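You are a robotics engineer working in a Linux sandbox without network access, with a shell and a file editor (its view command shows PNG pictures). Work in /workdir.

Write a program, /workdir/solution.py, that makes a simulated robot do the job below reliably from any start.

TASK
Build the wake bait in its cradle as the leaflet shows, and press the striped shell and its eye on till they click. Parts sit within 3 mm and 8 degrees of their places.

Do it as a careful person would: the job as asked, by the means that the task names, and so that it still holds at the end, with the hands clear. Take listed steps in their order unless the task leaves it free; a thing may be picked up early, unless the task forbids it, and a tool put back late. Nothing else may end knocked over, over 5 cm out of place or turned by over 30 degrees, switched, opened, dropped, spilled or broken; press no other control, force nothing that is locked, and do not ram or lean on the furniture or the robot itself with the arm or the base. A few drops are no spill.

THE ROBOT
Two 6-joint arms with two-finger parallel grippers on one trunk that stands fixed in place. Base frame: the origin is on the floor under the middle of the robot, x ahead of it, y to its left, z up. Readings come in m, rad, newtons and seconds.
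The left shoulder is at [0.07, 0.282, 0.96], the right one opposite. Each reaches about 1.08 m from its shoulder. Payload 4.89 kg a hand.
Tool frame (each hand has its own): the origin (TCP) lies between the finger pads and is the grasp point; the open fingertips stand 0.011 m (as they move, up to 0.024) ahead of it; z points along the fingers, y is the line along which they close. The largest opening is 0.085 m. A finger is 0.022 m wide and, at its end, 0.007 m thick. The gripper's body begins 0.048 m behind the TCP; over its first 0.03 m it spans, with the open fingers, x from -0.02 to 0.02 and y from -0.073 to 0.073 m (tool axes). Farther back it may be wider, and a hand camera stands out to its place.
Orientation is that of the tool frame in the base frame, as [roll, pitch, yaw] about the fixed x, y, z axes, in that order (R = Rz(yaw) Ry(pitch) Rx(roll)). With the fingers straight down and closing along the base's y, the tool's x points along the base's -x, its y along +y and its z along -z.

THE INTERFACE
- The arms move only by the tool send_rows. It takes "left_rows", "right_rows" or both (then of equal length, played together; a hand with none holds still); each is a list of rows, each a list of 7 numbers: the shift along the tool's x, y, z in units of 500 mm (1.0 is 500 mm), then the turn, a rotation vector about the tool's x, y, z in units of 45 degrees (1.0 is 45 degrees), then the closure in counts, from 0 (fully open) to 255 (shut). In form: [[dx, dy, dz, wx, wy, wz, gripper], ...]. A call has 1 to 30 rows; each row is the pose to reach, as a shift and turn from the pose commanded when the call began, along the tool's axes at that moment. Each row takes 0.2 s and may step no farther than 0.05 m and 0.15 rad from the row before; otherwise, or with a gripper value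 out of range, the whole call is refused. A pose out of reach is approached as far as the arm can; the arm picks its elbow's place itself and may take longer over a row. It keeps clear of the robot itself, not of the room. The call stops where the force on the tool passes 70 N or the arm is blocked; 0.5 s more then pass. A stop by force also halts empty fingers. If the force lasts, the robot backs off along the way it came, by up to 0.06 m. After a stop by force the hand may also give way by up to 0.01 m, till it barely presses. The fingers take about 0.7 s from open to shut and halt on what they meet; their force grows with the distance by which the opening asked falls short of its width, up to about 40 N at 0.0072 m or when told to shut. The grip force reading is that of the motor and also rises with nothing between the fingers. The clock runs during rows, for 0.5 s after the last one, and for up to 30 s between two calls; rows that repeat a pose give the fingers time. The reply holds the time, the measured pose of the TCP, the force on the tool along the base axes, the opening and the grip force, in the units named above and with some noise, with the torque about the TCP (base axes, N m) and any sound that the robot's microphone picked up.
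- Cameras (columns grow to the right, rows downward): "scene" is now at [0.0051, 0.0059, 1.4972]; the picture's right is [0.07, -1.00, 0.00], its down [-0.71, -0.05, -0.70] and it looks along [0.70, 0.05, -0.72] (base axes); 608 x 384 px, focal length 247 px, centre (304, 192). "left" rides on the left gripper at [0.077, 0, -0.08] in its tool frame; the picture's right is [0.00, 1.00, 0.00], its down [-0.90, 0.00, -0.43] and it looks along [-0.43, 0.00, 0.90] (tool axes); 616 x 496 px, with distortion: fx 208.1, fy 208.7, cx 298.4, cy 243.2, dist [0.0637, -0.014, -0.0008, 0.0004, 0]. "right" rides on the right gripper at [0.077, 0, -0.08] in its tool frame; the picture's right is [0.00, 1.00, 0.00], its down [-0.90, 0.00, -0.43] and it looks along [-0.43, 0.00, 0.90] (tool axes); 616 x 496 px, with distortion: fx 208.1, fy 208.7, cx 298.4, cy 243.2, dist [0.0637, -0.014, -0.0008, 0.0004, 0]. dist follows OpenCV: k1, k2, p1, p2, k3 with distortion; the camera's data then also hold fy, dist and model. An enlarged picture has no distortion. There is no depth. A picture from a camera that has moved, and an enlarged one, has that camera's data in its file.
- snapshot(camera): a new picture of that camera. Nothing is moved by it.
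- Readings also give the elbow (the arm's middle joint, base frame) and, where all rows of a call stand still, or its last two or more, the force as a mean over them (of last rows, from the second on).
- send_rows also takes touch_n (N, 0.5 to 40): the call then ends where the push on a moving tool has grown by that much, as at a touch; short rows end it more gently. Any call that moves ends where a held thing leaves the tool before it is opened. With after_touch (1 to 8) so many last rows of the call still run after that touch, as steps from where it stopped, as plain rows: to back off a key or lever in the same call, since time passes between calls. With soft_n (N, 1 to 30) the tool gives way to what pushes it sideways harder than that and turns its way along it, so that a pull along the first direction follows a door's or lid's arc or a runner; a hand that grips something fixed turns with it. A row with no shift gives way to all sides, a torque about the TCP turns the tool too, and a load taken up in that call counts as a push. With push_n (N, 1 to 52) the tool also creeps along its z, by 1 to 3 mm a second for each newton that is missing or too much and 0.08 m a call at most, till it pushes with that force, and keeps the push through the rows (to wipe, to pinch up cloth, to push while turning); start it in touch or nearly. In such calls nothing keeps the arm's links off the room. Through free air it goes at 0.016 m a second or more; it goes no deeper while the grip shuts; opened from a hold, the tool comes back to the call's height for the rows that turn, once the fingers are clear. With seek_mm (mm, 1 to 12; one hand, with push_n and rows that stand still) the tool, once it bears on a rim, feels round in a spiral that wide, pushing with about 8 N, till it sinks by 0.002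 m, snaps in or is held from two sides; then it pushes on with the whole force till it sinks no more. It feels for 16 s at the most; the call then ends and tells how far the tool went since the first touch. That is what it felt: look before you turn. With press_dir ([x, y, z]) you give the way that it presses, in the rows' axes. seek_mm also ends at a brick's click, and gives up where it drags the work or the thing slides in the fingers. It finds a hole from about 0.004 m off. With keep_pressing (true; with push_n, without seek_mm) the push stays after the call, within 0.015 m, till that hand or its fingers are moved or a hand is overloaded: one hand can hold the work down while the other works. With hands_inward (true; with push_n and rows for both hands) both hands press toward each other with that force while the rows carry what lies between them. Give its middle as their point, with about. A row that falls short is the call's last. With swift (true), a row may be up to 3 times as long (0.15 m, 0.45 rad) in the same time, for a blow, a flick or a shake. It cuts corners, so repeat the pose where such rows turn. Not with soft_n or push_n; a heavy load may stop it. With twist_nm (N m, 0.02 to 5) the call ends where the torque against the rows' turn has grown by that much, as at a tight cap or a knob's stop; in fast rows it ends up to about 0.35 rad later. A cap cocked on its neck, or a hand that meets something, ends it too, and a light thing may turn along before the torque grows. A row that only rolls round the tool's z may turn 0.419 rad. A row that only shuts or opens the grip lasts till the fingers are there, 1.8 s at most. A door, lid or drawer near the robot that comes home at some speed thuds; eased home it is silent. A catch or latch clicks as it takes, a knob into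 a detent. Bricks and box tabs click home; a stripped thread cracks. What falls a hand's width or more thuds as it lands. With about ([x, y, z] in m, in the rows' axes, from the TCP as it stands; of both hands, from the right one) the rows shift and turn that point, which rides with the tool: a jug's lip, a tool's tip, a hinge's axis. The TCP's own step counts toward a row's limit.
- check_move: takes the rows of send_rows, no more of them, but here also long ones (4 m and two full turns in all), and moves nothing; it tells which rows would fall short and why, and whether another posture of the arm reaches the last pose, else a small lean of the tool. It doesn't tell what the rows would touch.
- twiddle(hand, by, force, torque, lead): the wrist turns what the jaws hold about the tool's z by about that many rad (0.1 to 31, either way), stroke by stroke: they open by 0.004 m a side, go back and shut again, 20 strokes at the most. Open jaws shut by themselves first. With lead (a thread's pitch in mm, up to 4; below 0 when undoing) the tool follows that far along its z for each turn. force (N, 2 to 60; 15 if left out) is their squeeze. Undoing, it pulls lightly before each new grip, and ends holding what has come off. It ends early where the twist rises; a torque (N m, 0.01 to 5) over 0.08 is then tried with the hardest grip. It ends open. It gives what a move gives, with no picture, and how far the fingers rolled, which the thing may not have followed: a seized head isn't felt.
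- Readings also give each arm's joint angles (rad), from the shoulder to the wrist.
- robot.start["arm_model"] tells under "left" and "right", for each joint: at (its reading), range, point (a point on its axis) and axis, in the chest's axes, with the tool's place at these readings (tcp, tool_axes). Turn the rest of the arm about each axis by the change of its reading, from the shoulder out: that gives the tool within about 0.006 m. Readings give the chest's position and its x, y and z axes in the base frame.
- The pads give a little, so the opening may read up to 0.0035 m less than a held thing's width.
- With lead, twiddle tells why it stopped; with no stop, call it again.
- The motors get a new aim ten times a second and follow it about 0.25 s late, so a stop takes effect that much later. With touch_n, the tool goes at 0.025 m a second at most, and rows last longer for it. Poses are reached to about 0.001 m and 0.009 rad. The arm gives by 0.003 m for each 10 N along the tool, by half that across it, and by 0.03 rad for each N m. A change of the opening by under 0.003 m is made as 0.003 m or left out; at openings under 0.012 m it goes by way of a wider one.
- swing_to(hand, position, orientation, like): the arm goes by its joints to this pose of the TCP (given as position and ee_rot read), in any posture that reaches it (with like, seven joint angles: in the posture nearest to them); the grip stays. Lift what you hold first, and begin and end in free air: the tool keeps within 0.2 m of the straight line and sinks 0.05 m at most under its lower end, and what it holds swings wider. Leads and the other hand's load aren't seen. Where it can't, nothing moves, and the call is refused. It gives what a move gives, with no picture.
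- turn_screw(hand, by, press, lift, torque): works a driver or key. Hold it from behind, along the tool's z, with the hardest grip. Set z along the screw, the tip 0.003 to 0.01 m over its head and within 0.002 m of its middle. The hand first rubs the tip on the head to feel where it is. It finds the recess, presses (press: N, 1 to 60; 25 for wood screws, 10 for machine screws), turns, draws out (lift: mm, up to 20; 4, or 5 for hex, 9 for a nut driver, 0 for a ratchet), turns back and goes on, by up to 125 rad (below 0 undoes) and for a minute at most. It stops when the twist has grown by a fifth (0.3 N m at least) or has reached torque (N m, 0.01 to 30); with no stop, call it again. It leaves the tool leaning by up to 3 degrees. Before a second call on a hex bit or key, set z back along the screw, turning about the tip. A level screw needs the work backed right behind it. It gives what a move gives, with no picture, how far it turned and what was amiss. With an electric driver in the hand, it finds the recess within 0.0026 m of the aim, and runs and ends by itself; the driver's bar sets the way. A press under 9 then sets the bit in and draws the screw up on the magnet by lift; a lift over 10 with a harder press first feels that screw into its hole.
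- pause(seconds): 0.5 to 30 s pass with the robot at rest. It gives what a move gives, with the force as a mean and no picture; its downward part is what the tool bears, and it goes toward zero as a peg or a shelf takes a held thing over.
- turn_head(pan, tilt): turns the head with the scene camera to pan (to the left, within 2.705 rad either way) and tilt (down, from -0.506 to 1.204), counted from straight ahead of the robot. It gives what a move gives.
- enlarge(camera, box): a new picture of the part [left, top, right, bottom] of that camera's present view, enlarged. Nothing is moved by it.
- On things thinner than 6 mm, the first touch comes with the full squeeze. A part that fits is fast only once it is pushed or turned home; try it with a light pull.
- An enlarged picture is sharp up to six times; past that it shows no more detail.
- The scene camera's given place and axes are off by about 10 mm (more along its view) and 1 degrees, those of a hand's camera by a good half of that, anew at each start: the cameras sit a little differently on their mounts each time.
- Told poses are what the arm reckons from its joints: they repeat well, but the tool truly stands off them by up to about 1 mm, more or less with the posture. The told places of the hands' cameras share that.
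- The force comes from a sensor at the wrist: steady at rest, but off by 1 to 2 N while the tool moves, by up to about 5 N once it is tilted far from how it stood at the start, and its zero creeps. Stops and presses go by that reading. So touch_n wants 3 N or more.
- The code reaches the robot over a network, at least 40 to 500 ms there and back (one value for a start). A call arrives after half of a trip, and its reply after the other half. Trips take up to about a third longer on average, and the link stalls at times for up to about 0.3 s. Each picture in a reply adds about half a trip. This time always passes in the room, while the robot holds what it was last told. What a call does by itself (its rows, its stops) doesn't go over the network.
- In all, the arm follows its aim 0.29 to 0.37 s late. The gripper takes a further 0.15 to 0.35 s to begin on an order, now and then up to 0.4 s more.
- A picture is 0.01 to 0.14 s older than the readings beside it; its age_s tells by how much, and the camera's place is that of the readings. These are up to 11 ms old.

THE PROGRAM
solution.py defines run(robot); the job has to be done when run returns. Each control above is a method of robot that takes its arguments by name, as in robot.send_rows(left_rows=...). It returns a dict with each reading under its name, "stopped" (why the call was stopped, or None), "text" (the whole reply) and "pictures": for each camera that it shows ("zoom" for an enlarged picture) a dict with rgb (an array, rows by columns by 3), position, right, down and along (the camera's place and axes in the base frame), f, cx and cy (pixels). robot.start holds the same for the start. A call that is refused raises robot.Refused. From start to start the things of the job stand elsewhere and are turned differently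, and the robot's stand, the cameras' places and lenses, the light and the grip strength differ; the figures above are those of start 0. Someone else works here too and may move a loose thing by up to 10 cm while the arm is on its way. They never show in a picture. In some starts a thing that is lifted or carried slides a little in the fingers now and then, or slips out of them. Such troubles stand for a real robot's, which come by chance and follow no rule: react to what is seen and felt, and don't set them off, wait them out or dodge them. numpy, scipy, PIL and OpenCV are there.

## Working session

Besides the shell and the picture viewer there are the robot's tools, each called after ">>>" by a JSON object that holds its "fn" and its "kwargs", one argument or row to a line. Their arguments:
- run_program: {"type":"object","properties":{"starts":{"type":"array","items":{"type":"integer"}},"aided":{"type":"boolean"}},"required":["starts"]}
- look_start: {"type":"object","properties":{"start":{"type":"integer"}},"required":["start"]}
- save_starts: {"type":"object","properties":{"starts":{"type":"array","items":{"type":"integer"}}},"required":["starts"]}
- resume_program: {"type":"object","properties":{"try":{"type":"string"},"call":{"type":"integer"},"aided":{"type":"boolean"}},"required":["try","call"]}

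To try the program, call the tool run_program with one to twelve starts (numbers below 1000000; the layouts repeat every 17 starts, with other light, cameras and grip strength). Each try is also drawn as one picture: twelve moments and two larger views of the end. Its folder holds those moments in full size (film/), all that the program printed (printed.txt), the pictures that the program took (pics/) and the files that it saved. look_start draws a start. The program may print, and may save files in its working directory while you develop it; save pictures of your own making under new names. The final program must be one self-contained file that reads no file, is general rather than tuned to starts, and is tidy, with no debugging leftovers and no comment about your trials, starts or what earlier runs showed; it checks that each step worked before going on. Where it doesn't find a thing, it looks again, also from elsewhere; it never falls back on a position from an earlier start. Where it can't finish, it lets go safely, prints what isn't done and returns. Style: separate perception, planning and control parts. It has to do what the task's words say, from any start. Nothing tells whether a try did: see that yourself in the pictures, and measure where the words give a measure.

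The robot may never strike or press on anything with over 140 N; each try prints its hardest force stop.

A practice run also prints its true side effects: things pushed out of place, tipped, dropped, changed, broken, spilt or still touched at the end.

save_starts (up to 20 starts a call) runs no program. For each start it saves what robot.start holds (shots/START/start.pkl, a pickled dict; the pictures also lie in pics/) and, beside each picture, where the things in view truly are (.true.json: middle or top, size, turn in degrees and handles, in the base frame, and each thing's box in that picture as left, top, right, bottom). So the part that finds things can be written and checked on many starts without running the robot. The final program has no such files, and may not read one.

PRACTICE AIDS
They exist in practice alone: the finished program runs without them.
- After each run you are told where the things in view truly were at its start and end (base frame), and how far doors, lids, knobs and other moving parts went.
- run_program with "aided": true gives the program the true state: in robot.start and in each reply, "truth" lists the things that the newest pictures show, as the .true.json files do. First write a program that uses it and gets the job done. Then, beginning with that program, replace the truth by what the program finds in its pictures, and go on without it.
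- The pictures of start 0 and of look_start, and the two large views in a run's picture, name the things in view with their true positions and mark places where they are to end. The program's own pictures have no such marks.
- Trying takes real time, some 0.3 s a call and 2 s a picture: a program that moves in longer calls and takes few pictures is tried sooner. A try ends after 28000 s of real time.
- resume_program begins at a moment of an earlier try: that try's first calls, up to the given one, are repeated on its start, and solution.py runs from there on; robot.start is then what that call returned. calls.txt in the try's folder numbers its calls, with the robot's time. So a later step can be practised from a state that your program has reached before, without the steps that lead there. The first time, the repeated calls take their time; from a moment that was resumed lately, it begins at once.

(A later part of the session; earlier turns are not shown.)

>>> {"fn": "run_program", "kwargs": {
  "starts": [104,111,119,120,127,129],
  "aided": true
}}

```text
start 104: the program ran to its end; ended at 5877 s after 2934 calls; force stops 0; side effects: none; picture: runs/040_start104/film.png
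truly, at the start (base frame, m): lure cradle middle [0.786, 0.025, 0.764], turned -90.0 degrees; pocketed lure shell middle [0.925, 0.17, 0.758], turned 63.0 degrees; ballast slug middle [0.696, 0.179, 0.758], turned -89.0 degrees; rattle ball middle [0.721, 0.205, 0.767], turned -90.0 degrees; ballast slug middle [0.751, 0.303, 0.758], turned -15.0 degrees; rattle ball middle [0.771, 0.205, 0.767], turned -90.0 degrees; ballast slug middle [0.845, 0.295, 0.758], turned 40.0 degrees; rattle ball middle [0.821, 0.205, 0.767], turned -90.0 degrees; hook hanger middle [0.856, -0.211, 0.762], turned -42.0 degrees; hook hanger middle [0.977, 0.034, 0.758], turned -13.0 degrees; hook hanger middle [0.872, -0.118, 0.758], turned 124.0 degrees; hook hanger middle [0.689, -0.028, 0.758], turned 29.0 degrees; diving lip middle [0.78, -0.22, 0.768], turned -90.0 degrees; striped lure shell middle [0.948, -0.12, 0.758], turned 83.0 degrees; lure eye middle [0.758, -0.196, 0.756], turned 110.0 degrees; teal t-shirt middle [0.826, 0.464, 0.779], its own corners (two of the hem, then the upper outer ends) [[0.821, 0.383, 0.746], [0.803, 0.459, 0.745], [0.924, 0.48, 0.745], [0.753, 0.403, 0.747]], the middle of its top edge [0.879, 0.555, 0.746], 17% lying open
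truly, at the end (base frame, m): lure cradle middle [0.786, 0.025, 0.764], turned -90.0 degrees; pocketed lure shell middle [0.786, 0.026, 0.774], turned -89.0 degrees; ballast slug middle [0.777, 0.047, 0.782], turned -90.0 degrees; rattle ball middle [0.795, 0.06, 0.783], turned 139.0 degrees; ballast slug middle [0.778, 0.023, 0.782], turned 136.0 degrees; rattle ball middle [0.789, 0.047, 0.79], turned 175.0 degrees; ballast slug middle [0.778, -0.001, 0.782], turned -164.0 degrees; rattle ball middle [0.796, 0.036, 0.783], turned 143.0 degrees; hook hanger middle [0.771, -0.026, 0.782], turned 179.0 degrees; hook hanger middle [0.765, 0.071, 0.782], turned -180.0 degrees; hook hanger middle [0.784, 0.115, 0.782], turned 92.0 degrees; hook hanger middle [0.787, -0.065, 0.782], turned -89.0 degrees; diving lip middle [0.78, -0.22, 0.768], turned -90.0 degrees; striped lure shell middle [0.948, -0.12, 0.758], turned 83.0 degrees; lure eye middle [0.758, -0.196, 0.756], turned 110.0 degrees
Setback: a part slipped out of the left hand.
Setback: a part slipped out of the left hand.
Setback: a part slipped out of the left hand.
Setback: a part slipped out of the left hand.
Setback: a part slipped out of the left hand.
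Setback: a part slipped out of the left hand.
Setback: a part slipped out of the left hand.
Setback: the ball is not where it was.
Setback: there is no ball to be seen.
Setback: there is no ball to be seen.
Setback: there is no ball to be seen.
Setback: there is no ball to be seen.
Setback: there is no ball to be seen.
Setback: there is no ball to be seen.
Setback: there is no ball to be seen.
Setback: there is no ball to be seen.
Setback: there is no ball to be seen.
Setback: the right hand closed on nothing.
Stopped: the rear ball failed too often.
Not done: rear ball, diving lip, striped shell, eye.
calls 2934 cpu 1288 clock 5876.7 rss 362

start 111: the program ran to its end; ended at 1695 s after 800 calls; force stops 0; side effects: none; picture: runs/040_start111/film.png
truly, at the start (base frame, m): lure cradle middle [0.786, 0.075, 0.764], turned -90.0 degrees; pocketed lure shell middle [0.933, 0.229, 0.758], turned -59.0 degrees; ballast slug middle [0.702, 0.03, 0.758], turned 171.0 degrees; rattle ball middle [0.721, 0.255, 0.767], turned -90.0 degrees; ballast slug middle [0.685, 0.323, 0.758], turned 154.0 degrees; rattle ball middle [0.771, 0.255, 0.767], turned -90.0 degrees; ballast slug middle [0.861, 0.368, 0.745], turned 177.0 degrees; rattle ball middle [0.821, 0.255, 0.767], turned -90.0 degrees; hook hanger middle [0.844, -0.137, 0.758], turned -69.0 degrees; hook hanger middle [0.884, -0.047, 0.758], turned 131.0 degrees; hook hanger middle [0.685, 0.115, 0.758], turned 74.0 degrees; diving lip middle [0.78, -0.17, 0.768], turned -90.0 degrees; striped lure shell middle [0.941, -0.035, 0.758], turned -92.0 degrees; lure eye middle [0.886, -0.135, 0.756], turned 101.0 degrees; folded teal t-shirt middle [0.832, -0.352, 0.792], turned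 -90.0 degrees; folded teal t-shirt middle [0.837, -0.357, 0.771], turned -89.0 degrees
truly, at the end (base frame, m): lure cradle middle [0.786, 0.075, 0.764], turned -90.0 degrees; pocketed lure shell middle [0.786, 0.074, 0.774], turned -89.0 degrees; ballast slug middle [0.777, 0.072, 0.782], turned -80.0 degrees; rattle ball middle [0.795, 0.109, 0.783], turned 45.0 degrees; ballast slug middle [0.777, 0.096, 0.782], turned -128.0 degrees; rattle ball middle [0.795, 0.085, 0.783], turned -176.0 degrees; ballast slug middle [0.778, 0.049, 0.782], turned -123.0 degrees; rattle ball middle [0.796, 0.061, 0.783], turned -8.0 degrees; hook hanger middle [0.788, -0.015, 0.782], turned -88.0 degrees; hook hanger middle [0.764, 0.12, 0.782], turned 180.0 degrees; hook hanger middle [0.783, 0.164, 0.782], turned 92.0 degrees; hook hanger middle [0.771, 0.022, 0.782], turned -179.0 degrees; diving lip middle [0.754, 0.137, 0.782], turned -90.0 degrees; striped lure shell middle [0.785, 0.074, 0.791], turned -89.0 degrees; lure eye middle [0.791, 0.139, 0.801], turned -33.0 degrees
Setback: OpenCV(4.12.0) /io/opencv/modules/imgproc/src/imgwarp.cpp:1703: error: (-215:Assertion failed) !_map1.empty() in function 'remap'
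.
Setback: a part slipped out of the right hand.
Setback: a part slipped out of the left hand.
Setback: a part slipped out of the right hand.
Setback: a part slipped out of the right hand.
Setback: a part slipped out of the left hand.
Setback: a part slipped out of the left hand.
The wake bait is built; the striped shell and the eye have clicked.
calls 800 cpu 206 clock 1694.8 rss 370

start 119: the program ran to its end; ended at 1631 s after 763 calls; force stops 0; side effects: none; picture: runs/040_start119/film.png
truly, at the start (base frame, m): lure cradle middle [0.71, -0.05, 0.764], turned 1.0 degrees; pocketed lure shell middle [0.891, 0.155, 0.758], turned -88.0 degrees; ballast slug middle [0.742, 0.315, 0.749], turned 104.0 degrees; rattle ball middle [0.671, 0.205, 0.767], turned -90.0 degrees; ballast slug middle [0.693, 0.328, 0.745], turned 179.0 degrees; rattle ball middle [0.721, 0.205, 0.767], turned -90.0 degrees; ballast slug middle [0.749, 0.242, 0.758], turned -22.0 degrees; rattle ball middle [0.771, 0.205, 0.767], turned -90.0 degrees; hook hanger middle [0.906, -0.192, 0.758], turned -56.0 degrees; hook hanger middle [0.887, -0.049, 0.758], turned -87.0 degrees; hook hanger middle [0.654, -0.17, 0.758], turned -47.0 degrees; diving lip middle [0.73, -0.22, 0.768], turned -90.0 degrees; striped lure shell middle [0.726, 0.094, 0.758], turned -17.0 degrees; lure eye middle [0.86, -0.222, 0.756], turned -131.0 degrees; folded teal t-shirt middle [0.782, -0.402, 0.792], turned -90.0 degrees; teal t-shirt middle [0.776, 0.464, 0.779], its own corners (two of the hem, then the upper outer ends) [[0.771, 0.383, 0.746], [0.753, 0.459, 0.745], [0.874, 0.48, 0.745], [0.703, 0.403, 0.747]], the middle of its top edge [0.829, 0.555, 0.746], 17%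 lying open
truly, at the end (base frame, m): lure cradle middle [0.71, -0.05, 0.764], turned 1.0 degrees; pocketed lure shell middle [0.711, -0.05, 0.774], turned 2.0 degrees; ballast slug middle [0.713, -0.059, 0.782], turned -103.0 degrees; rattle ball middle [0.677, -0.041, 0.783], turned 18.0 degrees; ballast slug middle [0.737, -0.058, 0.782], turned -78.0 degrees; rattle ball middle [0.724, -0.04, 0.783], turned -153.0 degrees; ballast slug middle [0.689, -0.059, 0.782], turned 125.0 degrees; rattle ball middle [0.7, -0.041, 0.783], turned 77.0 degrees; hook hanger middle [0.666, -0.072, 0.782], turned -88.0 degrees; hook hanger middle [0.621, -0.053, 0.782], turned -179.0 degrees; hook hanger middle [0.764, -0.065, 0.782], turned -87.0 degrees; diving lip middle [0.648, -0.082, 0.782], turned 0.0 degrees; striped lure shell middle [0.711, -0.05, 0.791], turned 2.0 degrees; lure eye middle [0.647, -0.045, 0.801], turned -92.0 degrees
Setback: a part slipped out of the left hand.
Setback: a part slipped out of the left hand.
Setback: a part slipped out of the right hand.
Setback: the striped shell is not where it was.
Setback: a part slipped out of the left hand.
Setback: a part slipped out of the left hand.
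Setback: a part slipped out of the right hand.
The wake bait is built; the striped shell and the eye have clicked.
calls 763 cpu 182 clock 1631.0 rss 356

start 120: the program ran to its end; ended at 1592 s after 824 calls; force stops 0; side effects: none; picture: runs/040_start120/film.png
truly, at the start (base frame, m): lure cradle middle [0.736, 0.025, 0.764], turned -90.0 degrees; pocketed lure shell middle [0.891, 0.155, 0.758], turned -88.0 degrees; ballast slug middle [0.682, 0.314, 0.749], turned 82.0 degrees; rattle ball middle [0.671, 0.205, 0.767], turned -90.0 degrees; ballast slug middle [0.645, -0.021, 0.758], turned 158.0 degrees; rattle ball middle [0.721, 0.205, 0.767], turned -90.0 degrees; ballast slug middle [0.669, 0.239, 0.758], turned -146.0 degrees; rattle ball middle [0.771, 0.205, 0.767], turned -90.0 degrees; hook hanger middle [0.885, -0.222, 0.758], turned 86.0 degrees; hook hanger middle [0.819, -0.038, 0.758], turned 95.0 degrees; hook hanger middle [0.832, 0.052, 0.758], turned 130.0 degrees; hook hanger middle [0.635, -0.213, 0.758], turned 25.0 degrees; diving lip middle [0.73, -0.22, 0.768], turned -90.0 degrees; striped lure shell middle [0.891, -0.085, 0.758], turned -92.0 degrees; lure eye middle [0.778, -0.183, 0.756], turned 37.0 degrees; folded teal t-shirt middle [0.782, -0.402, 0.792], turned -90.0 degrees
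truly, at the end (base frame, m): lure cradle middle [0.736, 0.025, 0.764], turned -90.0 degrees; pocketed lure shell middle [0.736, 0.025, 0.774], turned -89.0 degrees; ballast slug middle [0.727, 0.023, 0.782], turned 76.0 degrees; rattle ball middle [0.745, 0.059, 0.783], turned 124.0 degrees; ballast slug middle [0.727, -0.001, 0.782], turned -106.0 degrees; rattle ball middle [0.746, 0.011, 0.783], turned -147.0 degrees; ballast slug middle [0.727, 0.047, 0.782], turned -165.0 degrees; rattle ball middle [0.745, 0.036, 0.783], turned -105.0 degrees; hook hanger middle [0.737, -0.065, 0.782], turned -89.0 degrees; hook hanger middle [0.733, 0.115, 0.782], turned 93.0 degrees; hook hanger middle [0.721, -0.027, 0.782], turned -179.0 degrees; diving lip middle [0.704, 0.088, 0.782], turned -89.0 degrees; striped lure shell middle [0.735, 0.025, 0.791], turned -89.0 degrees; lure eye middle [0.74, 0.089, 0.801], turned 174.0 degrees
Setback: a part slipped out of the right hand.
Setback: a part slipped out of the left hand.
Setback: a part slipped out of the left hand.
Setback: a part slipped out of the right hand.
Setback: a part slipped out of the right hand.
The wake bait is built; the striped shell and the eye have clicked.
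calls 824 cpu 257 clock 1591.8 rss 351

start 127: the program ran to its end; ended at 2328 s after 1058 calls; force stops 0; side effects: none; picture: runs/040_start127/film.png
truly, at the start (base frame, m): lure cradle middle [0.786, 0.125, 0.764], turned -90.0 degrees; pocketed lure shell middle [0.941, 0.255, 0.758], turned -88.0 degrees; ballast slug middle [0.8, 0.422, 0.745], turned -178.0 degrees; rattle ball middle [0.721, 0.305, 0.767], turned -90.0 degrees; ballast slug middle [1.012, 0.324, 0.758], turned 45.0 degrees; rattle ball middle [0.771, 0.305, 0.767], turned -90.0 degrees; ballast slug middle [0.838, 0.425, 0.745], turned 176.0 degrees; rattle ball middle [0.821, 0.305, 0.767], turned -90.0 degrees; hook hanger middle [0.909, -0.141, 0.758], turned -22.0 degrees; hook hanger middle [0.789, -0.034, 0.761], turned 155.0 degrees; hook hanger middle [0.994, -0.026, 0.758], turned 100.0 degrees; hook hanger middle [0.684, -0.068, 0.758], turned 47.0 degrees; diving lip middle [0.78, -0.12, 0.768], turned -90.0 degrees; striped lure shell middle [0.941, 0.015, 0.758], turned -92.0 degrees; lure eye middle [0.785, -0.094, 0.756], turned -143.0 degrees; folded teal t-shirt middle [0.832, -0.302, 0.792], turned -90.0 degrees
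truly, at the end (base frame, m): lure cradle middle [0.786, 0.125, 0.764], turned -90.0 degrees; pocketed lure shell middle [0.786, 0.124, 0.774], turned -90.0 degrees; ballast slug middle [0.777, 0.123, 0.782], turned -148.0 degrees; rattle ball middle [0.795, 0.111, 0.783], turned -47.0 degrees; ballast slug middle [0.777, 0.147, 0.782], turned 146.0 degrees; rattle ball middle [0.795, 0.159, 0.783], turned 175.0 degrees; ballast slug middle [0.777, 0.098, 0.782], turned 57.0 degrees; rattle ball middle [0.795, 0.134, 0.783], turned -56.0 degrees; hook hanger middle [0.765, 0.17, 0.782], turned -179.0 degrees; hook hanger middle [0.77, 0.072, 0.782], turned -180.0 degrees; hook hanger middle [0.786, 0.034, 0.782], turned -91.0 degrees; hook hanger middle [0.796, 0.204, 0.785], turned 11.0 degrees; diving lip middle [0.798, -0.062, 0.756], turned -73.0 degrees; striped lure shell middle [0.941, 0.015, 0.758], turned -92.0 degrees; lure eye middle [0.785, -0.094, 0.756], turned -144.0 degrees
Setback: a part slipped out of the left hand.
Setback: a part slipped out of the left hand.
Setback: a part slipped out of the right hand.
Setback: a part slipped out of the left hand.
Setback: a part slipped out of the left hand.
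Setback: no hand gets at the lip.
Setback: no hand gets at the lip.
Setback: no hand gets at the lip.
Setback: no hand gets at the lip.
Setback: no hand gets at the lip.
Setback: no hand gets at the lip.
Setback: no hand gets at the lip.
Setback: no hand gets at the lip.
Setback: no hand gets at the lip.
Setback: no hand gets at the lip.
Setback: no hand gets at the lip.
Stopped: the diving lip failed too often.
Not done: diving lip, striped shell, eye.
calls 1058 cpu 394 clock 2327.4 rss 355

start 129: the program ran to its end; ended at 6871 s after 3464 calls; force stops 0; side effects: wb slug0 on the floor; picture: runs/040_start129/film.png
truly, at the start (base frame, m): lure cradle middle [0.736, 0.075, 0.764], turned -90.0 degrees; pocketed lure shell middle [0.891, 0.205, 0.758], turned -88.0 degrees; ballast slug middle [0.667, 0.216, 0.758], turned 163.0 degrees; rattle ball middle [0.671, 0.255, 0.767], turned -90.0 degrees; ballast slug middle [0.818, 0.305, 0.758], turned -3.0 degrees; rattle ball middle [0.721, 0.255, 0.767], turned -90.0 degrees; ballast slug middle [0.901, 0.322, 0.758], turned 161.0 degrees; rattle ball middle [0.771, 0.255, 0.767], turned -90.0 degrees; hook hanger middle [0.858, -0.171, 0.758], turned -89.0 degrees; hook hanger middle [0.83, 0.002, 0.758], turned -90.0 degrees; hook hanger middle [0.624, -0.077, 0.758], turned 135.0 degrees; diving lip middle [0.73, -0.17, 0.768], turned -90.0 degrees; striped lure shell middle [0.891, -0.035, 0.758], turned -92.0 degrees; lure eye middle [0.667, -0.122, 0.756], turned -139.0 degrees; folded teal t-shirt middle [0.782, -0.352, 0.792], turned -90.0 degrees; teal t-shirt middle [0.776, 0.514, 0.779], its own corners (two of the hem, then the upper outer ends) [[0.771, 0.433,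 0.746], [0.753, 0.509, 0.745], [0.874, 0.53, 0.745], [0.703, 0.453, 0.747]], the middle of its top edge [0.829, 0.605, 0.746], 17% lying open
truly, at the end (base frame, m): lure cradle middle [0.723, 0.074, 0.764], turned -86.0 degrees; pocketed lure shell middle [0.723, 0.074, 0.774], turned -86.0 degrees; ballast slug middle [0.664, 0.094, 0.006], turned -130.0 degrees; rattle ball middle [0.671, 0.255, 0.767], turned -90.0 degrees; ballast slug middle [0.714, 0.072, 0.782], turned 172.0 degrees; rattle ball middle [0.721, 0.255, 0.767], turned -90.0 degrees; ballast slug middle [0.713, 0.096, 0.782], turned 18.0 degrees; rattle ball middle [0.771, 0.255, 0.767], turned -90.0 degrees; hook hanger middle [0.699, 0.118, 0.782], turned -175.0 degrees; hook hanger middle [0.729, -0.016, 0.782], turned -85.0 degrees; hook hanger middle [0.716, 0.164, 0.782], turned 94.0 degrees; hook hanger middle [0.71, 0.021, 0.782], turned -175.0 degrees; diving lip middle [0.73, -0.17, 0.768], turned -90.0 degrees; striped lure shell middle [0.891, -0.035, 0.758], turned -92.0 degrees; lure eye middle [0.667, -0.122, 0.756], turned -139.0 degrees
Setback: a part slipped out of the left hand.
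Setback: the left hand closed on nothing.
Setback: the left hand closed on nothing.
Setback: the left hand closed on nothing.
Setback: the left hand closed on nothing.
Setback: the left hand closed on nothing.
Setback: a part slipped out of the left hand.
Setback: the left hand closed on nothing.
Setback: the left hand closed on nothing.
Setback: a part slipped out of the left hand.
Setback: the left hand closed on nothing.
Setback: the left hand closed on nothing.
Setback: the left hand closed on nothing.
Setback: the left hand closed on nothing.
Setback: the left hand closed on nothing.
Setback: a part slipped out of the right hand.
Setback: a part slipped out of the right hand.
Setback: a part slipped out of the left hand.
Setback: there is no slug to be seen.
Setback: the slug is not where it was.
Setback: the left hand closed on nothing.
Setback: the left hand closed on nothing.
Setback: there is no slug to be seen.
Setback: the slug is not where it was.
Setback: no hand gets at the slug.
Setback: the left hand closed on nothing.
Setback: there is no slug to be seen.
Setback: the slug is not where it was.
Setback: there is no slug to be seen.
Stopped: the rear slug failed too often.
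Not done: rear slug, middle ball, front ball, rear ball, diving lip, striped shell, eye.
calls 3464 cpu 1590 clock 6870.8 rss 448
```

```bash
cd /workdir; for s in 104 111 119 120 127 129; do echo == $s; grep -A14 "DROP" runs/040_start$s/trace.txt | grep "DROP\|large\|truth\|close \|take_stock\|plan from_bench" | cut -c1-200; done | head -190
```

```text
== 104
[ 157    58] DROP pocketed shell 5 32 [899.3 127.4 819.6] rpy [179.4   0.6 123. ]
[ 164    59]    large pocketed shell False 0.99 [904.4 144.4 766.4] rpy [  1.2  -0.  103.5]
[ 164    59]    truth shell [0.904, 0.143, 0.758] y103.0 t2 stale False
[ 164    60]    plan from_bench pocketed shell@[904. 144. 766.] (0.17 route[L pick(lean 0/-1 yaw -76 w53 o64) put(lean 0/0 yaw 90 w53 o57)])
[ 173    61] DROP pocketed shell 11 26 [869.7  75.7 827. ] rpy [ 179.9   -0.4 -156.6]
[ 180    64]    large pocketed shell False 0.99 [877.2  85.2 776.6] rpy [  -4.   -10.3 -174.5]
[ 180    64]    truth shell [0.876, 0.085, 0.768] y-175.0 t11 stale False
[ 180    64]    plan from_bench pocketed shell@[877.  85. 777.] (0.50 route[L pick(lean 1/-3 yaw -175 w53 o64) put(lean 11/0 yaw -89 w53 o57)])
[ 211    68] DROP pocketed shell 3 6 [845.6  34.5 836.3] rpy [-179.5    0.1  -90.2]
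[ 218    69]    large pocketed shell False 0.99 [882.   78.2 766.2] rpy [ -0.8   0.1 -94.6]
[ 218    69]    truth shell [0.882, 0.078, 0.758] y-95.0 t2 stale False
[ 218    70]    plan from_bench pocketed shell@[882.  78. 766.] (2.72 route[L pick(lean 5/0 yaw 85 w53 o59) put(lean 6/0 yaw 90 w53 o57)])
[ 245    73] DROP nose hanger 32 43 [808.8  93.8 833.5] rpy [166.2 -11.3  98.9]
[ 252    75]    close [816.  91. 774.] hanger nothing
[ 252    75]    truth hanger [0.856, -0.211, 0.762] y-41.0 t18 | hanger [0.902, 0.068, 0.755] y-13.0 t162 | hanger [0.872, -0.118, 0.758] y124.0 t0 | hanger [0.689, -0.028, 0.758] y29.0 t0 stale True
[ 252    75] take_stock
[ 284    79]    large cradle 0.91 [785.   26.2 763. ] rpy [ -0.    0.3 -90. ]
[ 290   105]    close [890.  73. 758.] hanger 0.36/0.95=0.339 [890.2  71.8 759. ] rpy [  0.1  17.6 -13.2] TRUE e1.4 t162
[ 296   107]    close [689.  23. 754.] slug 0.36/0.55=0.196 [689.2  20.6 748.4] rpy [ 79.8 -17.4  -0.4] false
[ 302   111]    close [ 780. -218.  774.] lip 0.40/0.75=0.297 [ 779.9 -219.7  767.8] rpy [  1.   -1.5 -89.7] TRUE e0.4 t0
[ 302   111]    plan from_bench hanger@[ 879. -127.  757.] (0.23 route[R pick(lean 0/0 yaw 123 w10 o21) put(lean 0/-1 yaw 90 w10 o14)])
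[ 392   120] DROP front slug 6 35 [757.8 235.2 839.2] rpy [179.8   0.2 138.8]
[ 399   121]    close [758. 235. 757.] slug nothing
[ 399   121]    truth slug [0.696, 0.179, 0.758] y-89.0 t0 | slug [0.756, 0.266, 0.77] y11.0 t0 | slug [0.845, 0.295, 0.758] y40.0 t0 stale True
[ 399   121] take_stock
[ 432   125]    large cradle 0.85 [785.2  26.7 763.7] rpy [  0.1   0.1 -90. ]
[ 439   149]    close [755. 267. 770.] slug 0.34/0.87=0.297 [755.  266.8 770.2] rpy [0.1 0.1 1.4] TRUE e1.3 t0
[ 439   150]    plan from_bench slug@[695. 180. 757.] (0.28 route[L pick(lean 0/0 yaw -102 w11 o22) put(lean 0/1 yaw -103 w11 o15)])
[ 488   155] DROP rear slug 21 29 [780.   11.9 840.3] rpy [178.6   0.1  97.8]
[ 495   157]    close [781.  12. 792.] slug 0.32/0.65=0.206 [776.9  24.4 782.2] rpy [1.8 1.8 2.1] TRUE e1.8 t2
[ 495   157]    truth slug [0.777, 0.047, 0.782] y-90.0 t2 | slug [0.778, 0.023, 0.782] y136.0 t2 | slug [0.789, 0.051, 0.792] y-95.0 t2 stale True
[ 495   157] take_stock
[ 527   161]    large cradle 0.82 [785.1  26.2 763.6] rpy [  0.    0.2 -90. ]
[ 533   183]    close [789.  52. 792.] slug 0.39/0.80=0.312 [788.9  51.8 791.1] rpy [ 0.5 -2.  -2.2] TRUE e1.2 t2
[ 533   184]    plan from_bench slug@[789.  52. 792.] (0.76 route[R pick(lean 0/0 yaw 175 w11 o22) put(lean 0/-1 yaw 105 w11 o15)])
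[ 605   193] DROP rear ball 15 23 [802.3  19.3 842.4] rpy [179.2   0.9 157.5]
[ 612   194]    close [795.  23. 790.] slug nothing
[ 612   194]    truth slug [0.777, 0.047, 0.782] y-90.0 t2 | ball [0.795, 0.06, 0.783] y139.0 t8 | slug [0.778, 0.023, 0.782] y136.0 t2 | ball [0.789, 0.047, 0.79] y175.0 t16 | slug [0.778, -0.001, 0.
[ 612   194] take_stock
[ 645   198]    large cradle 0.87 [785.1  26.7 763.3] rpy [-0.  -0.3 90. ]
[ 651   216]    close [689.  68. 755.] ball 0.33/0.41=0.136 [686.1  62.7 754.3] rpy [ 6.1 -0.2 -2.9] false
[ 657   217]    close [788.  48. 789.] slug nothing
[ 663   231]    close [689.  36. 753.] slug nothing
[ 669   233]    close [688.  -8. 756.] slug 0.34/0.47=0.160 [687.3 -13.9 753.9] rpy [89.9 -9.5  0.1] false
== 111
[ 284    74] DROP front slug 14 18 [779.1  98.4 833.3] rpy [-179.9   -1.  -104.6]
[ 291    75]    close [779.  98. 792.] slug 0.45/0.82=0.371 [774.6 107.5 791.7] rpy [ 0.1 -2.  -5.2] TRUE e0.9 t2
[ 291    75]    truth slug [0.702, 0.03, 0.758] y171.0 t0 | slug [0.775, 0.108, 0.791] y-116.0 t2 | slug [0.861, 0.368, 0.745] y177.0 t90 stale False
[ 291    76]    plan from_bench slug@[775. 108. 792.] (0.38 route[L pick(lean 0/0 yaw 74 w11 o22) put(lean 0/0 yaw 120 w11 o15)])
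[ 374    94] DROP rear slug 2 21 [762.6   2.  870.4] rpy [-146.5    6.6  -42.2]
[ 381    95]    close [770.  15. 793.] slug nothing
[ 381    95]    truth slug [0.777, 0.073, 0.782] y-81.0 t2 | slug [0.777, 0.097, 0.782] y-129.0 t2 | slug [0.733, -0.01, 0.771] y-51.0 t90 stale True
[ 381    95] take_stock
[ 415   100]    large cradle 0.79 [786.3  75.7 764.5] rpy [-0.1  0.1 90. ]
[ 421   119]    close [690.  72. 754.] slug 0.34/0.52=0.176 [687.7  70.9 753.7] rpy [ 89.6 -13.1   0. ] false
[ 427   122]    close [ 780. -168.  774.] lip 0.42/0.72=0.300 [ 780.4 -168.8  767.8] rpy [  1.2   0.5 -90. ] TRUE e1.3 t0
[ 433   123]    close [690. 117. 755.] slug nothing
[ 439   139]    close [734. -10. 770.] slug 0.44/0.93=0.408 [733.5  -9.1 770.6] rpy [-89.7  41.9 -50.5] TRUE e1.1 t90
[ 594   164] DROP striped shell 4 6 [843.9  68.5 850.3] rpy [177.8 -17.5  90.2]
[ 601   166]    large striped shell False 0.88 [854.9  76.8 761.2] rpy [-25.3  -1.2 -92.2]
[ 601   166]    truth shell [0.858, 0.076, 0.769] y-92.0 t25 stale False
[ 601   169]    plan from_bench striped shell@[855.  77. 761.] (12.10 route[L pick(lean 1/10 yaw 87 w52 o64)])
[ 668   184] DROP striped shell 21 32 [859.   99.3 843.8] rpy [178.8   1.2 130.6]
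[ 675   187]    large striped shell False 0.93 [877.6 105.7 767.8] rpy [ -8.5  10.1 -32.2]
[ 675   187]    truth shell [0.879, 0.106, 0.776] y-32.0 t13 stale False
[ 675   188]    plan from_bench striped shell@[878. 106. 768.] (1.30 route[L pick(lean -4/8 yaw 148 w53 o64) put(lean 6/-2 yaw 89 w53 o57)])
[ 711   194] DROP striped shell 12 31 [885.6 137.6 837. ] rpy [-179.7    0.9  175.3]
[ 718   196]    large striped shell False 0.97 [891.2 153.4 759.3] rpy [  3.3  -6.1 152.2]
[ 718   196]    truth shell [0.892, 0.153, 0.768] y152.0 t7 stale False
[ 718   197]    plan from_bench striped shell@[891. 153. 759.] (0.74 route[L pick(lean 6/0 yaw -27 w53 o64) put(lean 0/1 yaw 89 w53 o57)])
== 119
[ 262    70] DROP tail hanger 43 45 [787.1 -50.9 834. ] rpy [-178.1   -0.4    0.7]
[ 269    73]    close [787. -50. 792.] hanger 0.36/0.77=0.277 [786.7 -49.4 782.6] rpy [-1.   0.2  3.6] TRUE e1.6 t2
[ 269    73]    truth hanger [0.665, -0.071, 0.782] y-89.0 t2 | hanger [0.62, -0.052, 0.782] y180.0 t2 | hanger [0.8, -0.048, 0.782] y3.0 t2 | hanger [0.762, -0.066, 0.782] y-88.0 t2 stale False
[ 269    74]    plan from_bench slug@[749. 242. 757.] (1.16 route[L pick(lean 0/0 yaw 93 w11 o22) put(lean 1/0 yaw -119 w11 o15)])
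[ 395    97] DROP front ball 6 31 [707.8 119.9 825.3] rpy [ 176.4    2.9 -113.6]
[ 402    98]    close [710. 129. 755.] slug nothing
[ 402    98]    truth slug [0.712, -0.059, 0.782] y-104.0 t2 | ball [0.671, 0.205, 0.767] y-90.0 t0 | slug [0.736, -0.058, 0.782] y-79.0 t178 | ball [0.712, 0.149, 0.756] y-137.0 t9 | slug [0.688, -0.
[ 402    98] take_stock
[ 434   103]    large cradle 0.86 [708.  -50.5 763.8] rpy [  -0.1   -0.  -179.4]
[ 440   119]    close [711. 148. 757.] ball 0.52/0.71=0.368 [711.9 148.2 755.7] rpy [ -2.6 -12.7   2.8] TRUE e0.9 t9
[ 446   122]    close [ 729. -219.  772.] lip 0.40/0.72=0.288 [ 729.7 -220.8  767.6] rpy [  0.9  -1.7 -89.7] TRUE e0.9 t0
[ 446   123]    plan from_bench ball@[712. 148. 755.] (1.64 route[L pick(lean 0/-3 yaw -104 w14 o25) put(lean 1/0 yaw -59 w14 o18)])
[ 446   124]    plan from_bench ball@[670. 205. 767.] (1.63 route[L pick(lean 0/-1 yaw -166 w14 o25) put(lean 1/0 yaw -59 w14 o18)])
[ 522   134] DROP striped shell 1 4 [700.8   7.2 847.2] rpy [-178.6    0.4    0.4]
[ 529   136]    large striped shell False 0.91 [711.8  27.5 758.3] rpy [-20.9  -0.5  -0.8]
[ 529   136]    truth shell [0.712, 0.031, 0.767] y-1.0 t20 stale False
[ 529   136]    plan from_bench striped shell@[712.  28. 758.] (3.30 route[R pick(lean 0/17 yaw 179 w53 o64) put(lean 0/-5 yaw -179 w53 o57)])
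[ 581   146] DROP striped shell 10 28 [767.9  78.1 826.4] rpy [179.8  -0.9  86.2]
[ 588   149]    large striped shell False 0.94 [779.9 100.  756.6] rpy [  2.1   4.7 106.8]
[ 588   149]    truth shell [0.781, 0.101, 0.766] y107.0 t5 stale False
[ 588   149]    plan from_bench striped shell@[780. 100. 757.] (0.36 route[L pick(lean 4/2 yaw 106 w53 o64) put(lean 0/1 yaw 0 w53 o57)])
[ 598   150] DROP striped shell 1 18 [758.4  69.4 823.8] rpy [-178.5   -2.3 -104.4]
[ 605   152]    large striped shell False 0.94 [769.9  88.4 757.1] rpy [ 1.   5.4 91.1]
[ 605   152]    truth shell [0.771, 0.089, 0.767] y91.0 t5 stale False
[ 605   153]    plan from_bench striped shell@[770.  88. 757.] (0.31 route[L pick(lean 5/1 yaw 91 w53 o64) put(lean 0/1 yaw 0 w53 o57)])
[ 668   160] DROP eye 6 13 [687.5 -80.8 840.7] rpy [-179.9    0.4 -106. ]
[ 675   162]    close [688. -80. 770.] eye nothing
[ 675   162]    truth eye [0.753, -0.134, 0.756] y-77.0 t180 stale True
[ 675   162] take_stock
[ 709   167]    large cradle 0.85 [708.6 -50.5 764. ] rpy [ 0.5 -0.   0.6]
[ 715   174]    close [ 751. -134.  756.] eye 0.54/0.97=0.525 [ 752.7 -134.4  755.6] rpy [179.9   0.   -1.8] TRUE e0.6 t180
[ 715   177]    plan from_bench eye@[ 753. -134.  755.] (6.35 route[L pick(lean 0/0 yaw 175 w5 o25) HANDOVER])
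== 120
[ 215    66] DROP rear belly hanger 2 15 [ 818.8 -145.1  825.2] rpy [-179.5   -0.5  -52.6]
[ 222    67]    close [ 819. -146.  757.] hanger nothing
[ 222    67]    truth hanger [0.829, -0.205, 0.754] y-177.0 t90 | hanger [0.735, 0.116, 0.782] y91.0 t2 | hanger [0.715, 0.071, 0.782] y-179.0 t2 | hanger [0.635, -0.213, 0.758] y25.0 t0 stale True
[ 222    67] take_stock
[ 256    72]    large cradle 0.85 [735.2  27.  763.2] rpy [-0.2 -0.1 90.2]
[ 263    97]    close [ 841. -205.  752.] hanger 0.52/0.94=0.491 [ 841.5 -204.9  753.9] rpy [ -90.1   -1.7 -177.2] TRUE e0.8 t90
[ 269    99]    close [771. 207. 761.] ball 0.59/0.83=0.487 [771.2 204.4 766.4] rpy [ 2.4  9.8 -0.1] TRUE e0.9 t0
[ 275   101]    close [721. 207. 760.] ball 0.58/0.81=0.473 [721.1 204.3 766.4] rpy [ 0.  -5.2  2.1] TRUE e1.0 t0
[ 282   102]    close [670. 206. 760.] ball 0.57/0.78=0.445 [671.4 205.3 766.7] rpy [ 0.2 -0.2  0.1] TRUE e0.6 t0
[ 288   103]    close [640.  24. 755.] slug nothing
[ 379   116] DROP middle slug 5 32 [692.  245.8 855.1] rpy [ 180.     0.3 -134.6]
[ 386   117]    close [694. 248. 757.] slug nothing
[ 386   117]    truth slug [0.689, 0.278, 0.77] y39.0 t0 | slug [0.645, -0.021, 0.758] y158.0 t0 | slug [0.727, 0.047, 0.782] y-166.0 t2 stale True
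[ 386   117] take_stock
[ 419   121]    large cradle 0.88 [735.2  26.9 763.1] rpy [  0.1   0.2 -89.8]
[ 426   139]    close [688. 279. 770.] slug 0.45/0.81=0.367 [689.3 279.  770.1] rpy [ 0.  -0.2 -0.5] TRUE e1.0 t0
[ 432   141]    close [670. 205. 762.] ball 0.56/0.75=0.424 [671.  205.4 766.5] rpy [-2.4 -2.5 -7. ] TRUE e0.6 t0
[ 438   142]    close [639.  12. 754.] slug nothing
[ 444   143]    close [640.  47. 754.] slug nothing
[ 514   171] DROP front ball 28 33 [751.8  64.5 831.2] rpy [179.4  -1.1  31.2]
[ 521   173]    close [745.  60. 790.] ball 0.43/0.41=0.177 [737.8  50.3 802.8] rpy [-3.1 -0.5 -3.9] false
[ 521   173]    truth slug [0.727, 0.024, 0.782] y76.0 t2 | ball [0.745, 0.059, 0.783] y124.0 t23 | slug [0.727, 0.0, 0.782] y-107.0 t2 | ball [0.721, 0.205, 0.767] y-90.0 t0 | slug [0.727, 0.047, 0.7
[ 521   173] take_stock
[ 553   177]    large cradle 0.88 [735.3  26.8 763.1] rpy [-0.2 -0.2 90.2]
[ 559   192]    close [720. 207. 760.] ball 0.58/0.79=0.460 [721.2 204.2 766.3] rpy [-1.7 -1.3 -9.1] TRUE e1.1 t0
[ 565   193]    close [640.  68. 755.] slug 0.31/0.54=0.169 [638.1  62.4 753.4] rpy [ 84.6 -10.4  -0.9] false
[ 571   195]    close [640.  24. 755.] slug 0.38/0.50=0.189 [637.7  18.3 755. ] rpy [90.1 15.4  0.1] false
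[ 577   213]    close [638.  -8. 755.] slug nothing
[ 671   228] DROP striped shell 5 6 [794.4  34.3 848.2] rpy [178.2   0.   90.9]
[ 678   230]    large striped shell False 0.88 [793.8  29.6 765. ] rpy [ -0.9   0.1 -88.5]
[ 678   230]    truth shell [0.793, 0.031, 0.774] y-89.0 t0 stale False
[ 678   232]    plan from_bench striped shell@[794.  30. 765.] (inf None)
[ 732   245] DROP striped shell 8 31 [836.5 -11.7 832.3] rpy [-179.3    1.4 -148.6]
[ 739   247]    large striped shell False 0.94 [849.8 -14.3 757.3] rpy [ 6.   4.8 49.5]
[ 739   247]    truth shell [0.851, -0.014, 0.767] y49.0 t7 stale False
[ 739   248]    plan from_bench striped shell@[850. -14. 757.] (0.78 route[R pick(lean 4/2 yaw 49 w53 o64) put(lean 0/-1 yaw -88 w53 o57)])
== 127
[ 175    59] DROP nose hanger 9 12 [785.9 201.7 833.7] rpy [178.4  -1.1  88.3]
[ 182    61]    close [787. 202. 793.] hanger nothing
[ 182    61]    truth hanger [0.909, -0.141, 0.758] y-22.0 t0 | hanger [0.789, -0.034, 0.761] y155.0 t11 | hanger [0.994, -0.026, 0.758] y100.0 t0 | hanger [0.777, 0.193, 0.788] y83.0 t19 stale True
[ 182    61] take_stock
[ 214    65]    large cradle 0.91 [785.6 124.4 763.5] rpy [  0.2   0.2 -89.9]
[ 221    87]    close [721. 305. 760.] ball 0.57/0.87=0.500 [721.2 304.3 766.9] rpy [ 0.2  1.7 -2.4] TRUE e0.7 t0
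[ 227    88]    close [771. 305. 760.] ball 0.57/0.81=0.461 [771.1 304.6 766.6] rpy [ 1.3 -0.5 -2.5] TRUE e0.6 t0
[ 233    92]    close [ 779. -120.  772.] lip 0.43/0.74=0.315 [ 780.2 -120.3  768. ] rpy [  0.2   0.4 -90. ] TRUE e0.4 t0
[ 239    94]    close [776. 181. 793.] hanger 0.37/0.64=0.236 [775.9 181.1 792.2] rpy [  18.7    3.7 -174.9] false
[ 331   107] DROP tail hanger 10 35 [850.5  96.  833.6] rpy [179.6   0.5 135.6]
[ 338   108]    close [851.  96. 758.] hanger nothing
[ 338   108]    truth hanger [0.765, 0.17, 0.782] y-179.0 t2 | hanger [0.77, 0.072, 0.782] y-180.0 t2 | hanger [0.892, 0.052, 0.755] y-58.0 t162 | hanger [0.796, 0.204, 0.785] y11.0 t8 stale True
[ 338   108] take_stock
[ 370   113]    large cradle 0.91 [785.6 124.2 763.3] rpy [-0.2 -0.2 90.1]
[ 376   137]    close [885.  61. 758.] hanger 0.48/0.94=0.454 [886.2  62.1 759.1] rpy [  0.1  17.7 -57.8] TRUE e0.7 t162
[ 383   138]    close [721. 305. 760.] ball 0.57/0.87=0.494 [721.1 304.4 766.9] rpy [-0.3 -0.3 -1.5] TRUE e0.6 t0
[ 389   141]    close [ 781. -120.  772.] lip 0.44/0.73=0.322 [ 780.2 -120.4  768.2] rpy [ -0.   -0.1 -90. ] TRUE e0.5 t0
[ 389   142]    plan from_bench hanger@[886.  62. 759.] (1.10 route[L pick(lean 1/0 yaw 122 w10 o21) put(lean 20/-2 yaw 89 w10 o14)])
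[ 533   176] DROP rear slug 22 25 [776.8  98.7 834.1] rpy [178.6   0.4  90.3]
[ 540   178]    close [778.  98. 792.] slug 0.43/0.88=0.384 [776.2 100.8 786.4] rpy [117.8 -21.4  -1.6] TRUE e0.6 t64
[ 540   178]    truth slug [0.777, 0.123, 0.782] y-148.0 t2 | slug [0.777, 0.147, 0.782] y146.0 t2 | slug [0.776, 0.101, 0.787] y-55.0 t64 stale False
[ 540   182]    plan from_bench slug@[776. 101. 786.] (6.22 route[L pick(lean 4/0 yaw 99 w11 o22)])
[ 622   197] DROP front ball 3 31 [730.5 275.5 831.7] rpy [-179.4    0.5 -173.5]
[ 629   199]    close [739. 276. 756.] ball 0.54/0.87=0.472 [733.1 285.6 756.2] rpy [ 0.4  8.3 -1.4] TRUE e0.5 t6
[ 629   199]    truth slug [0.777, 0.123, 0.782] y-148.0 t2 | ball [0.733, 0.286, 0.756] y-114.0 t6 | slug [0.777, 0.147, 0.782] y146.0 t2 | ball [0.771, 0.305, 0.767] y-90.0 t0 | slug [0.777, 0.098, 
[ 629   200]    plan from_bench ball@[771. 305. 767.] (1.64 route[L pick(lean 0/1 yaw -54 w14 o25) put(lean 1/1 yaw -149 w14 o18)])
[ 629   200]    plan from_bench ball@[733. 286. 756.] (1.66 route[L pick(lean 0/-3 yaw 82 w14 o25) put(lean 1/1 yaw -149 w14 o18)])
[ 675   205] DROP diving lip 3 14 [754.2  50.2 851.1] rpy [-179.5    0.6 -179.4]
[ 682   208]    close [765.  50. 781.] lip nothing
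[ 682   208]    truth lip [0.798, -0.062, 0.756] y-73.0 t68 stale True
[ 682   208] take_stock
[ 714   213]    large cradle 0.88 [785.2 125.5 762.9] rpy [-0.2  0.1 90.2]
[ 721   226]    close [798. -63. 758.] lip 0.45/0.87=0.396 [798.7 -62.5 755.7] rpy [-161.5   66.7  107. ] TRUE e0.9 t68
[ 721   226]    plan from_bench lip@[799. -63. 756.] (inf None)
== 129
[ 154    55] DROP pocketed shell 4 6 [796.3  83.9 836.3] rpy [-179.9   -0.1   90.1]
[ 161    56]    large pocketed shell False 0.99 [823.3  89.1 767.7] rpy [  1.5  -0.1 -89.5]
[ 161    56]    truth shell [0.823, 0.089, 0.758] y-89.0 t1 stale False
[ 161    56]    plan from_bench pocketed shell@[823.  89. 768.] (4.80 route[L pick(lean 0/12 yaw 90 w52 o64) put(lean 0/14 yaw 89 w52 o57)])
[ 567   217] DROP rear belly hanger 1 9 [687.4 -16.7 827.4] rpy [179.4  -1.  -14.4]
[ 574   219]    close [688. -17. 774.] hanger nothing
[ 574   219]    truth hanger [0.699, 0.118, 0.782] y-175.0 t2 | hanger [0.847, -0.002, 0.754] y-110.0 t90 | hanger [0.674, -0.055, 0.762] y74.0 t90 stale True
[ 574   219] take_stock
[ 609   223]    large cradle 0.88 [722.7  73.9 763.2] rpy [ -0.1   0.2 -85.9]
[ 615   246]    close [852.   9. 754.] hanger 0.52/0.96=0.493 [850.5   9.7 754.1] rpy [ -89.4   -1.4 -109.9] TRUE e0.8 t90
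[ 621   248]    close [772. 256. 761.] ball 0.56/0.86=0.485 [770.3 255.6 765.8] rpy [ 0.7  0.5 -0.8] TRUE e1.5 t0
[ 627   250]    close [672. -64. 753.] hanger 0.54/0.93=0.496 [671.1 -62.3 754.1] rpy [ 90.3 -43.9  73.8] TRUE e1.2 t90
[ 633   252]    close [ 730. -168.  775.] lip 0.42/0.72=0.302 [ 729.2 -169.3  768.2] rpy [ -0.3  -0.3 -90.2] TRUE e1.1 t0
```

```bash
cd /workdir; grep -B3 -A16 "EXC" runs/040_start111/trace.txt | cut -c1-170 | head -50
```

```text
[  14     3]    large cradle 1.00 [780.9  69.3 770.5] rpy [  0.2   0.7 -90.1]
[  16     3]    large cradle 1.00 [786.4  71.8 774.2] rpy [ -0.1   0.1 -90.2]
[  19     3]    large cradle 0.00 [ 478.7 -227.2  770.4] rpy [0. 0. 0.]
[  19     3] !! EXC calibrate Traceback (most recent call last):
  File "solution.py", line 2784, in g
    try: r=f(self,*a,**k)
           ~^^^^^^^^^^^^^
  File "solution.py", line 2161, in calibrate
    seen = [each for arm in self.crew.arms for each in self.circle_cradle(arm)]
                                                       ~~~~~~~~~~~~~~~~~~^^^^^
  File "solution.py", line 2154, in circle_cradle
    sightings.append((found, sighting(view, found.pose)))
                             ~~~~~~~~^^^^^^^^^^^^^^^^^^
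  File "solution.py", line 723, in sighting
    edges, sure = probe(view, found, cradle, 0.8 * MM)
                  ~~~~~^^^^^^^^^^^^^^^^^^^^^^^^^^^^^^^
  File "solution.py", line 628, in probe
    profile = (sample(view.soft, comb + beside) + sample(view.soft, comb - beside)) / 2
               ~~~~~~^^^^^^^^^^^^^^^^^^^^^^^^^^
  File "solution.py", line 460, in sample
```

```bash
cd /workdir; ls; wc -l src/*.py; ls dev; ls runs | tail -20
```

```text
dev
pics
runs
shots
solution.py
src
start0
   155 src/10_head.py
    76 src/15_solid.py
    73 src/20_hand.py
   132 src/25_kit.py
   134 src/30_view.py
   179 src/34_fit.py
   115 src/36_bench.py
   218 src/38_parts.py
   166 src/40_world.py
   164 src/50_kin.py
   189 src/55_grips.py
   311 src/58_routes.py
   129 src/70_arm.py
    63 src/80_crew.py
   250 src/82_survey.py
   202 src/86_fitter.py
   133 src/90_job.py
  2689 total
base0.py
base1.py
bench0.pkl
bench10.pkl
bench11.pkl
bench13.pkl
bench16.pkl
bench2.pkl
bench3.pkl
bench5.pkl
bench6.pkl
bench7.pkl
bench8.pkl
benches.py
boards.pkl
build.py
c1.py
c111.pkl
caldata.pkl
casts.pkl
casts.py
close0.pkl
close10.pkl
close11.pkl
close13.pkl
close16.pkl
close2.pkl
close3.pkl
close5.pkl
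close6.pkl
close7.pkl
close8.pkl
data.py
e1.py
e2.py
e3.py
ed.py
end.png
endview.py
fits.py
fl.py
harvest.py
lib.py
m.png
mc.py
meas.py
mem.py
mkbench.py
mont.py
off.py
old_src
picload.py
plain.py
plib.py
recal.pkl
recal.py
record.py
replay.py
show.py
src_ctx10
src_ctx11
src_ctx12
src_ctx13
src_ctx4
src_ctx5
src_ctx7
src_ctx8
src_ctx9
state1.pkl
stress.py
t1.py
t2.py
t3.py
trace.py
truths.py
v.py
wrap.py
x0.py
x1.py
x10.py
x11.py
x12.py
x2.py
x3.py
x4.py
x5.py
x6.py
x7.py
x8.py
x9.py
y1.py
034_start31
034_start37
035_start102
035_start105
035_start106
035_start107
035_start112
035_start115
036_start103
036_start104
036_start108
036_start109
036_start110
036_start111
040_start104
040_start111
040_start119
040_start120
040_start127
040_start129
```

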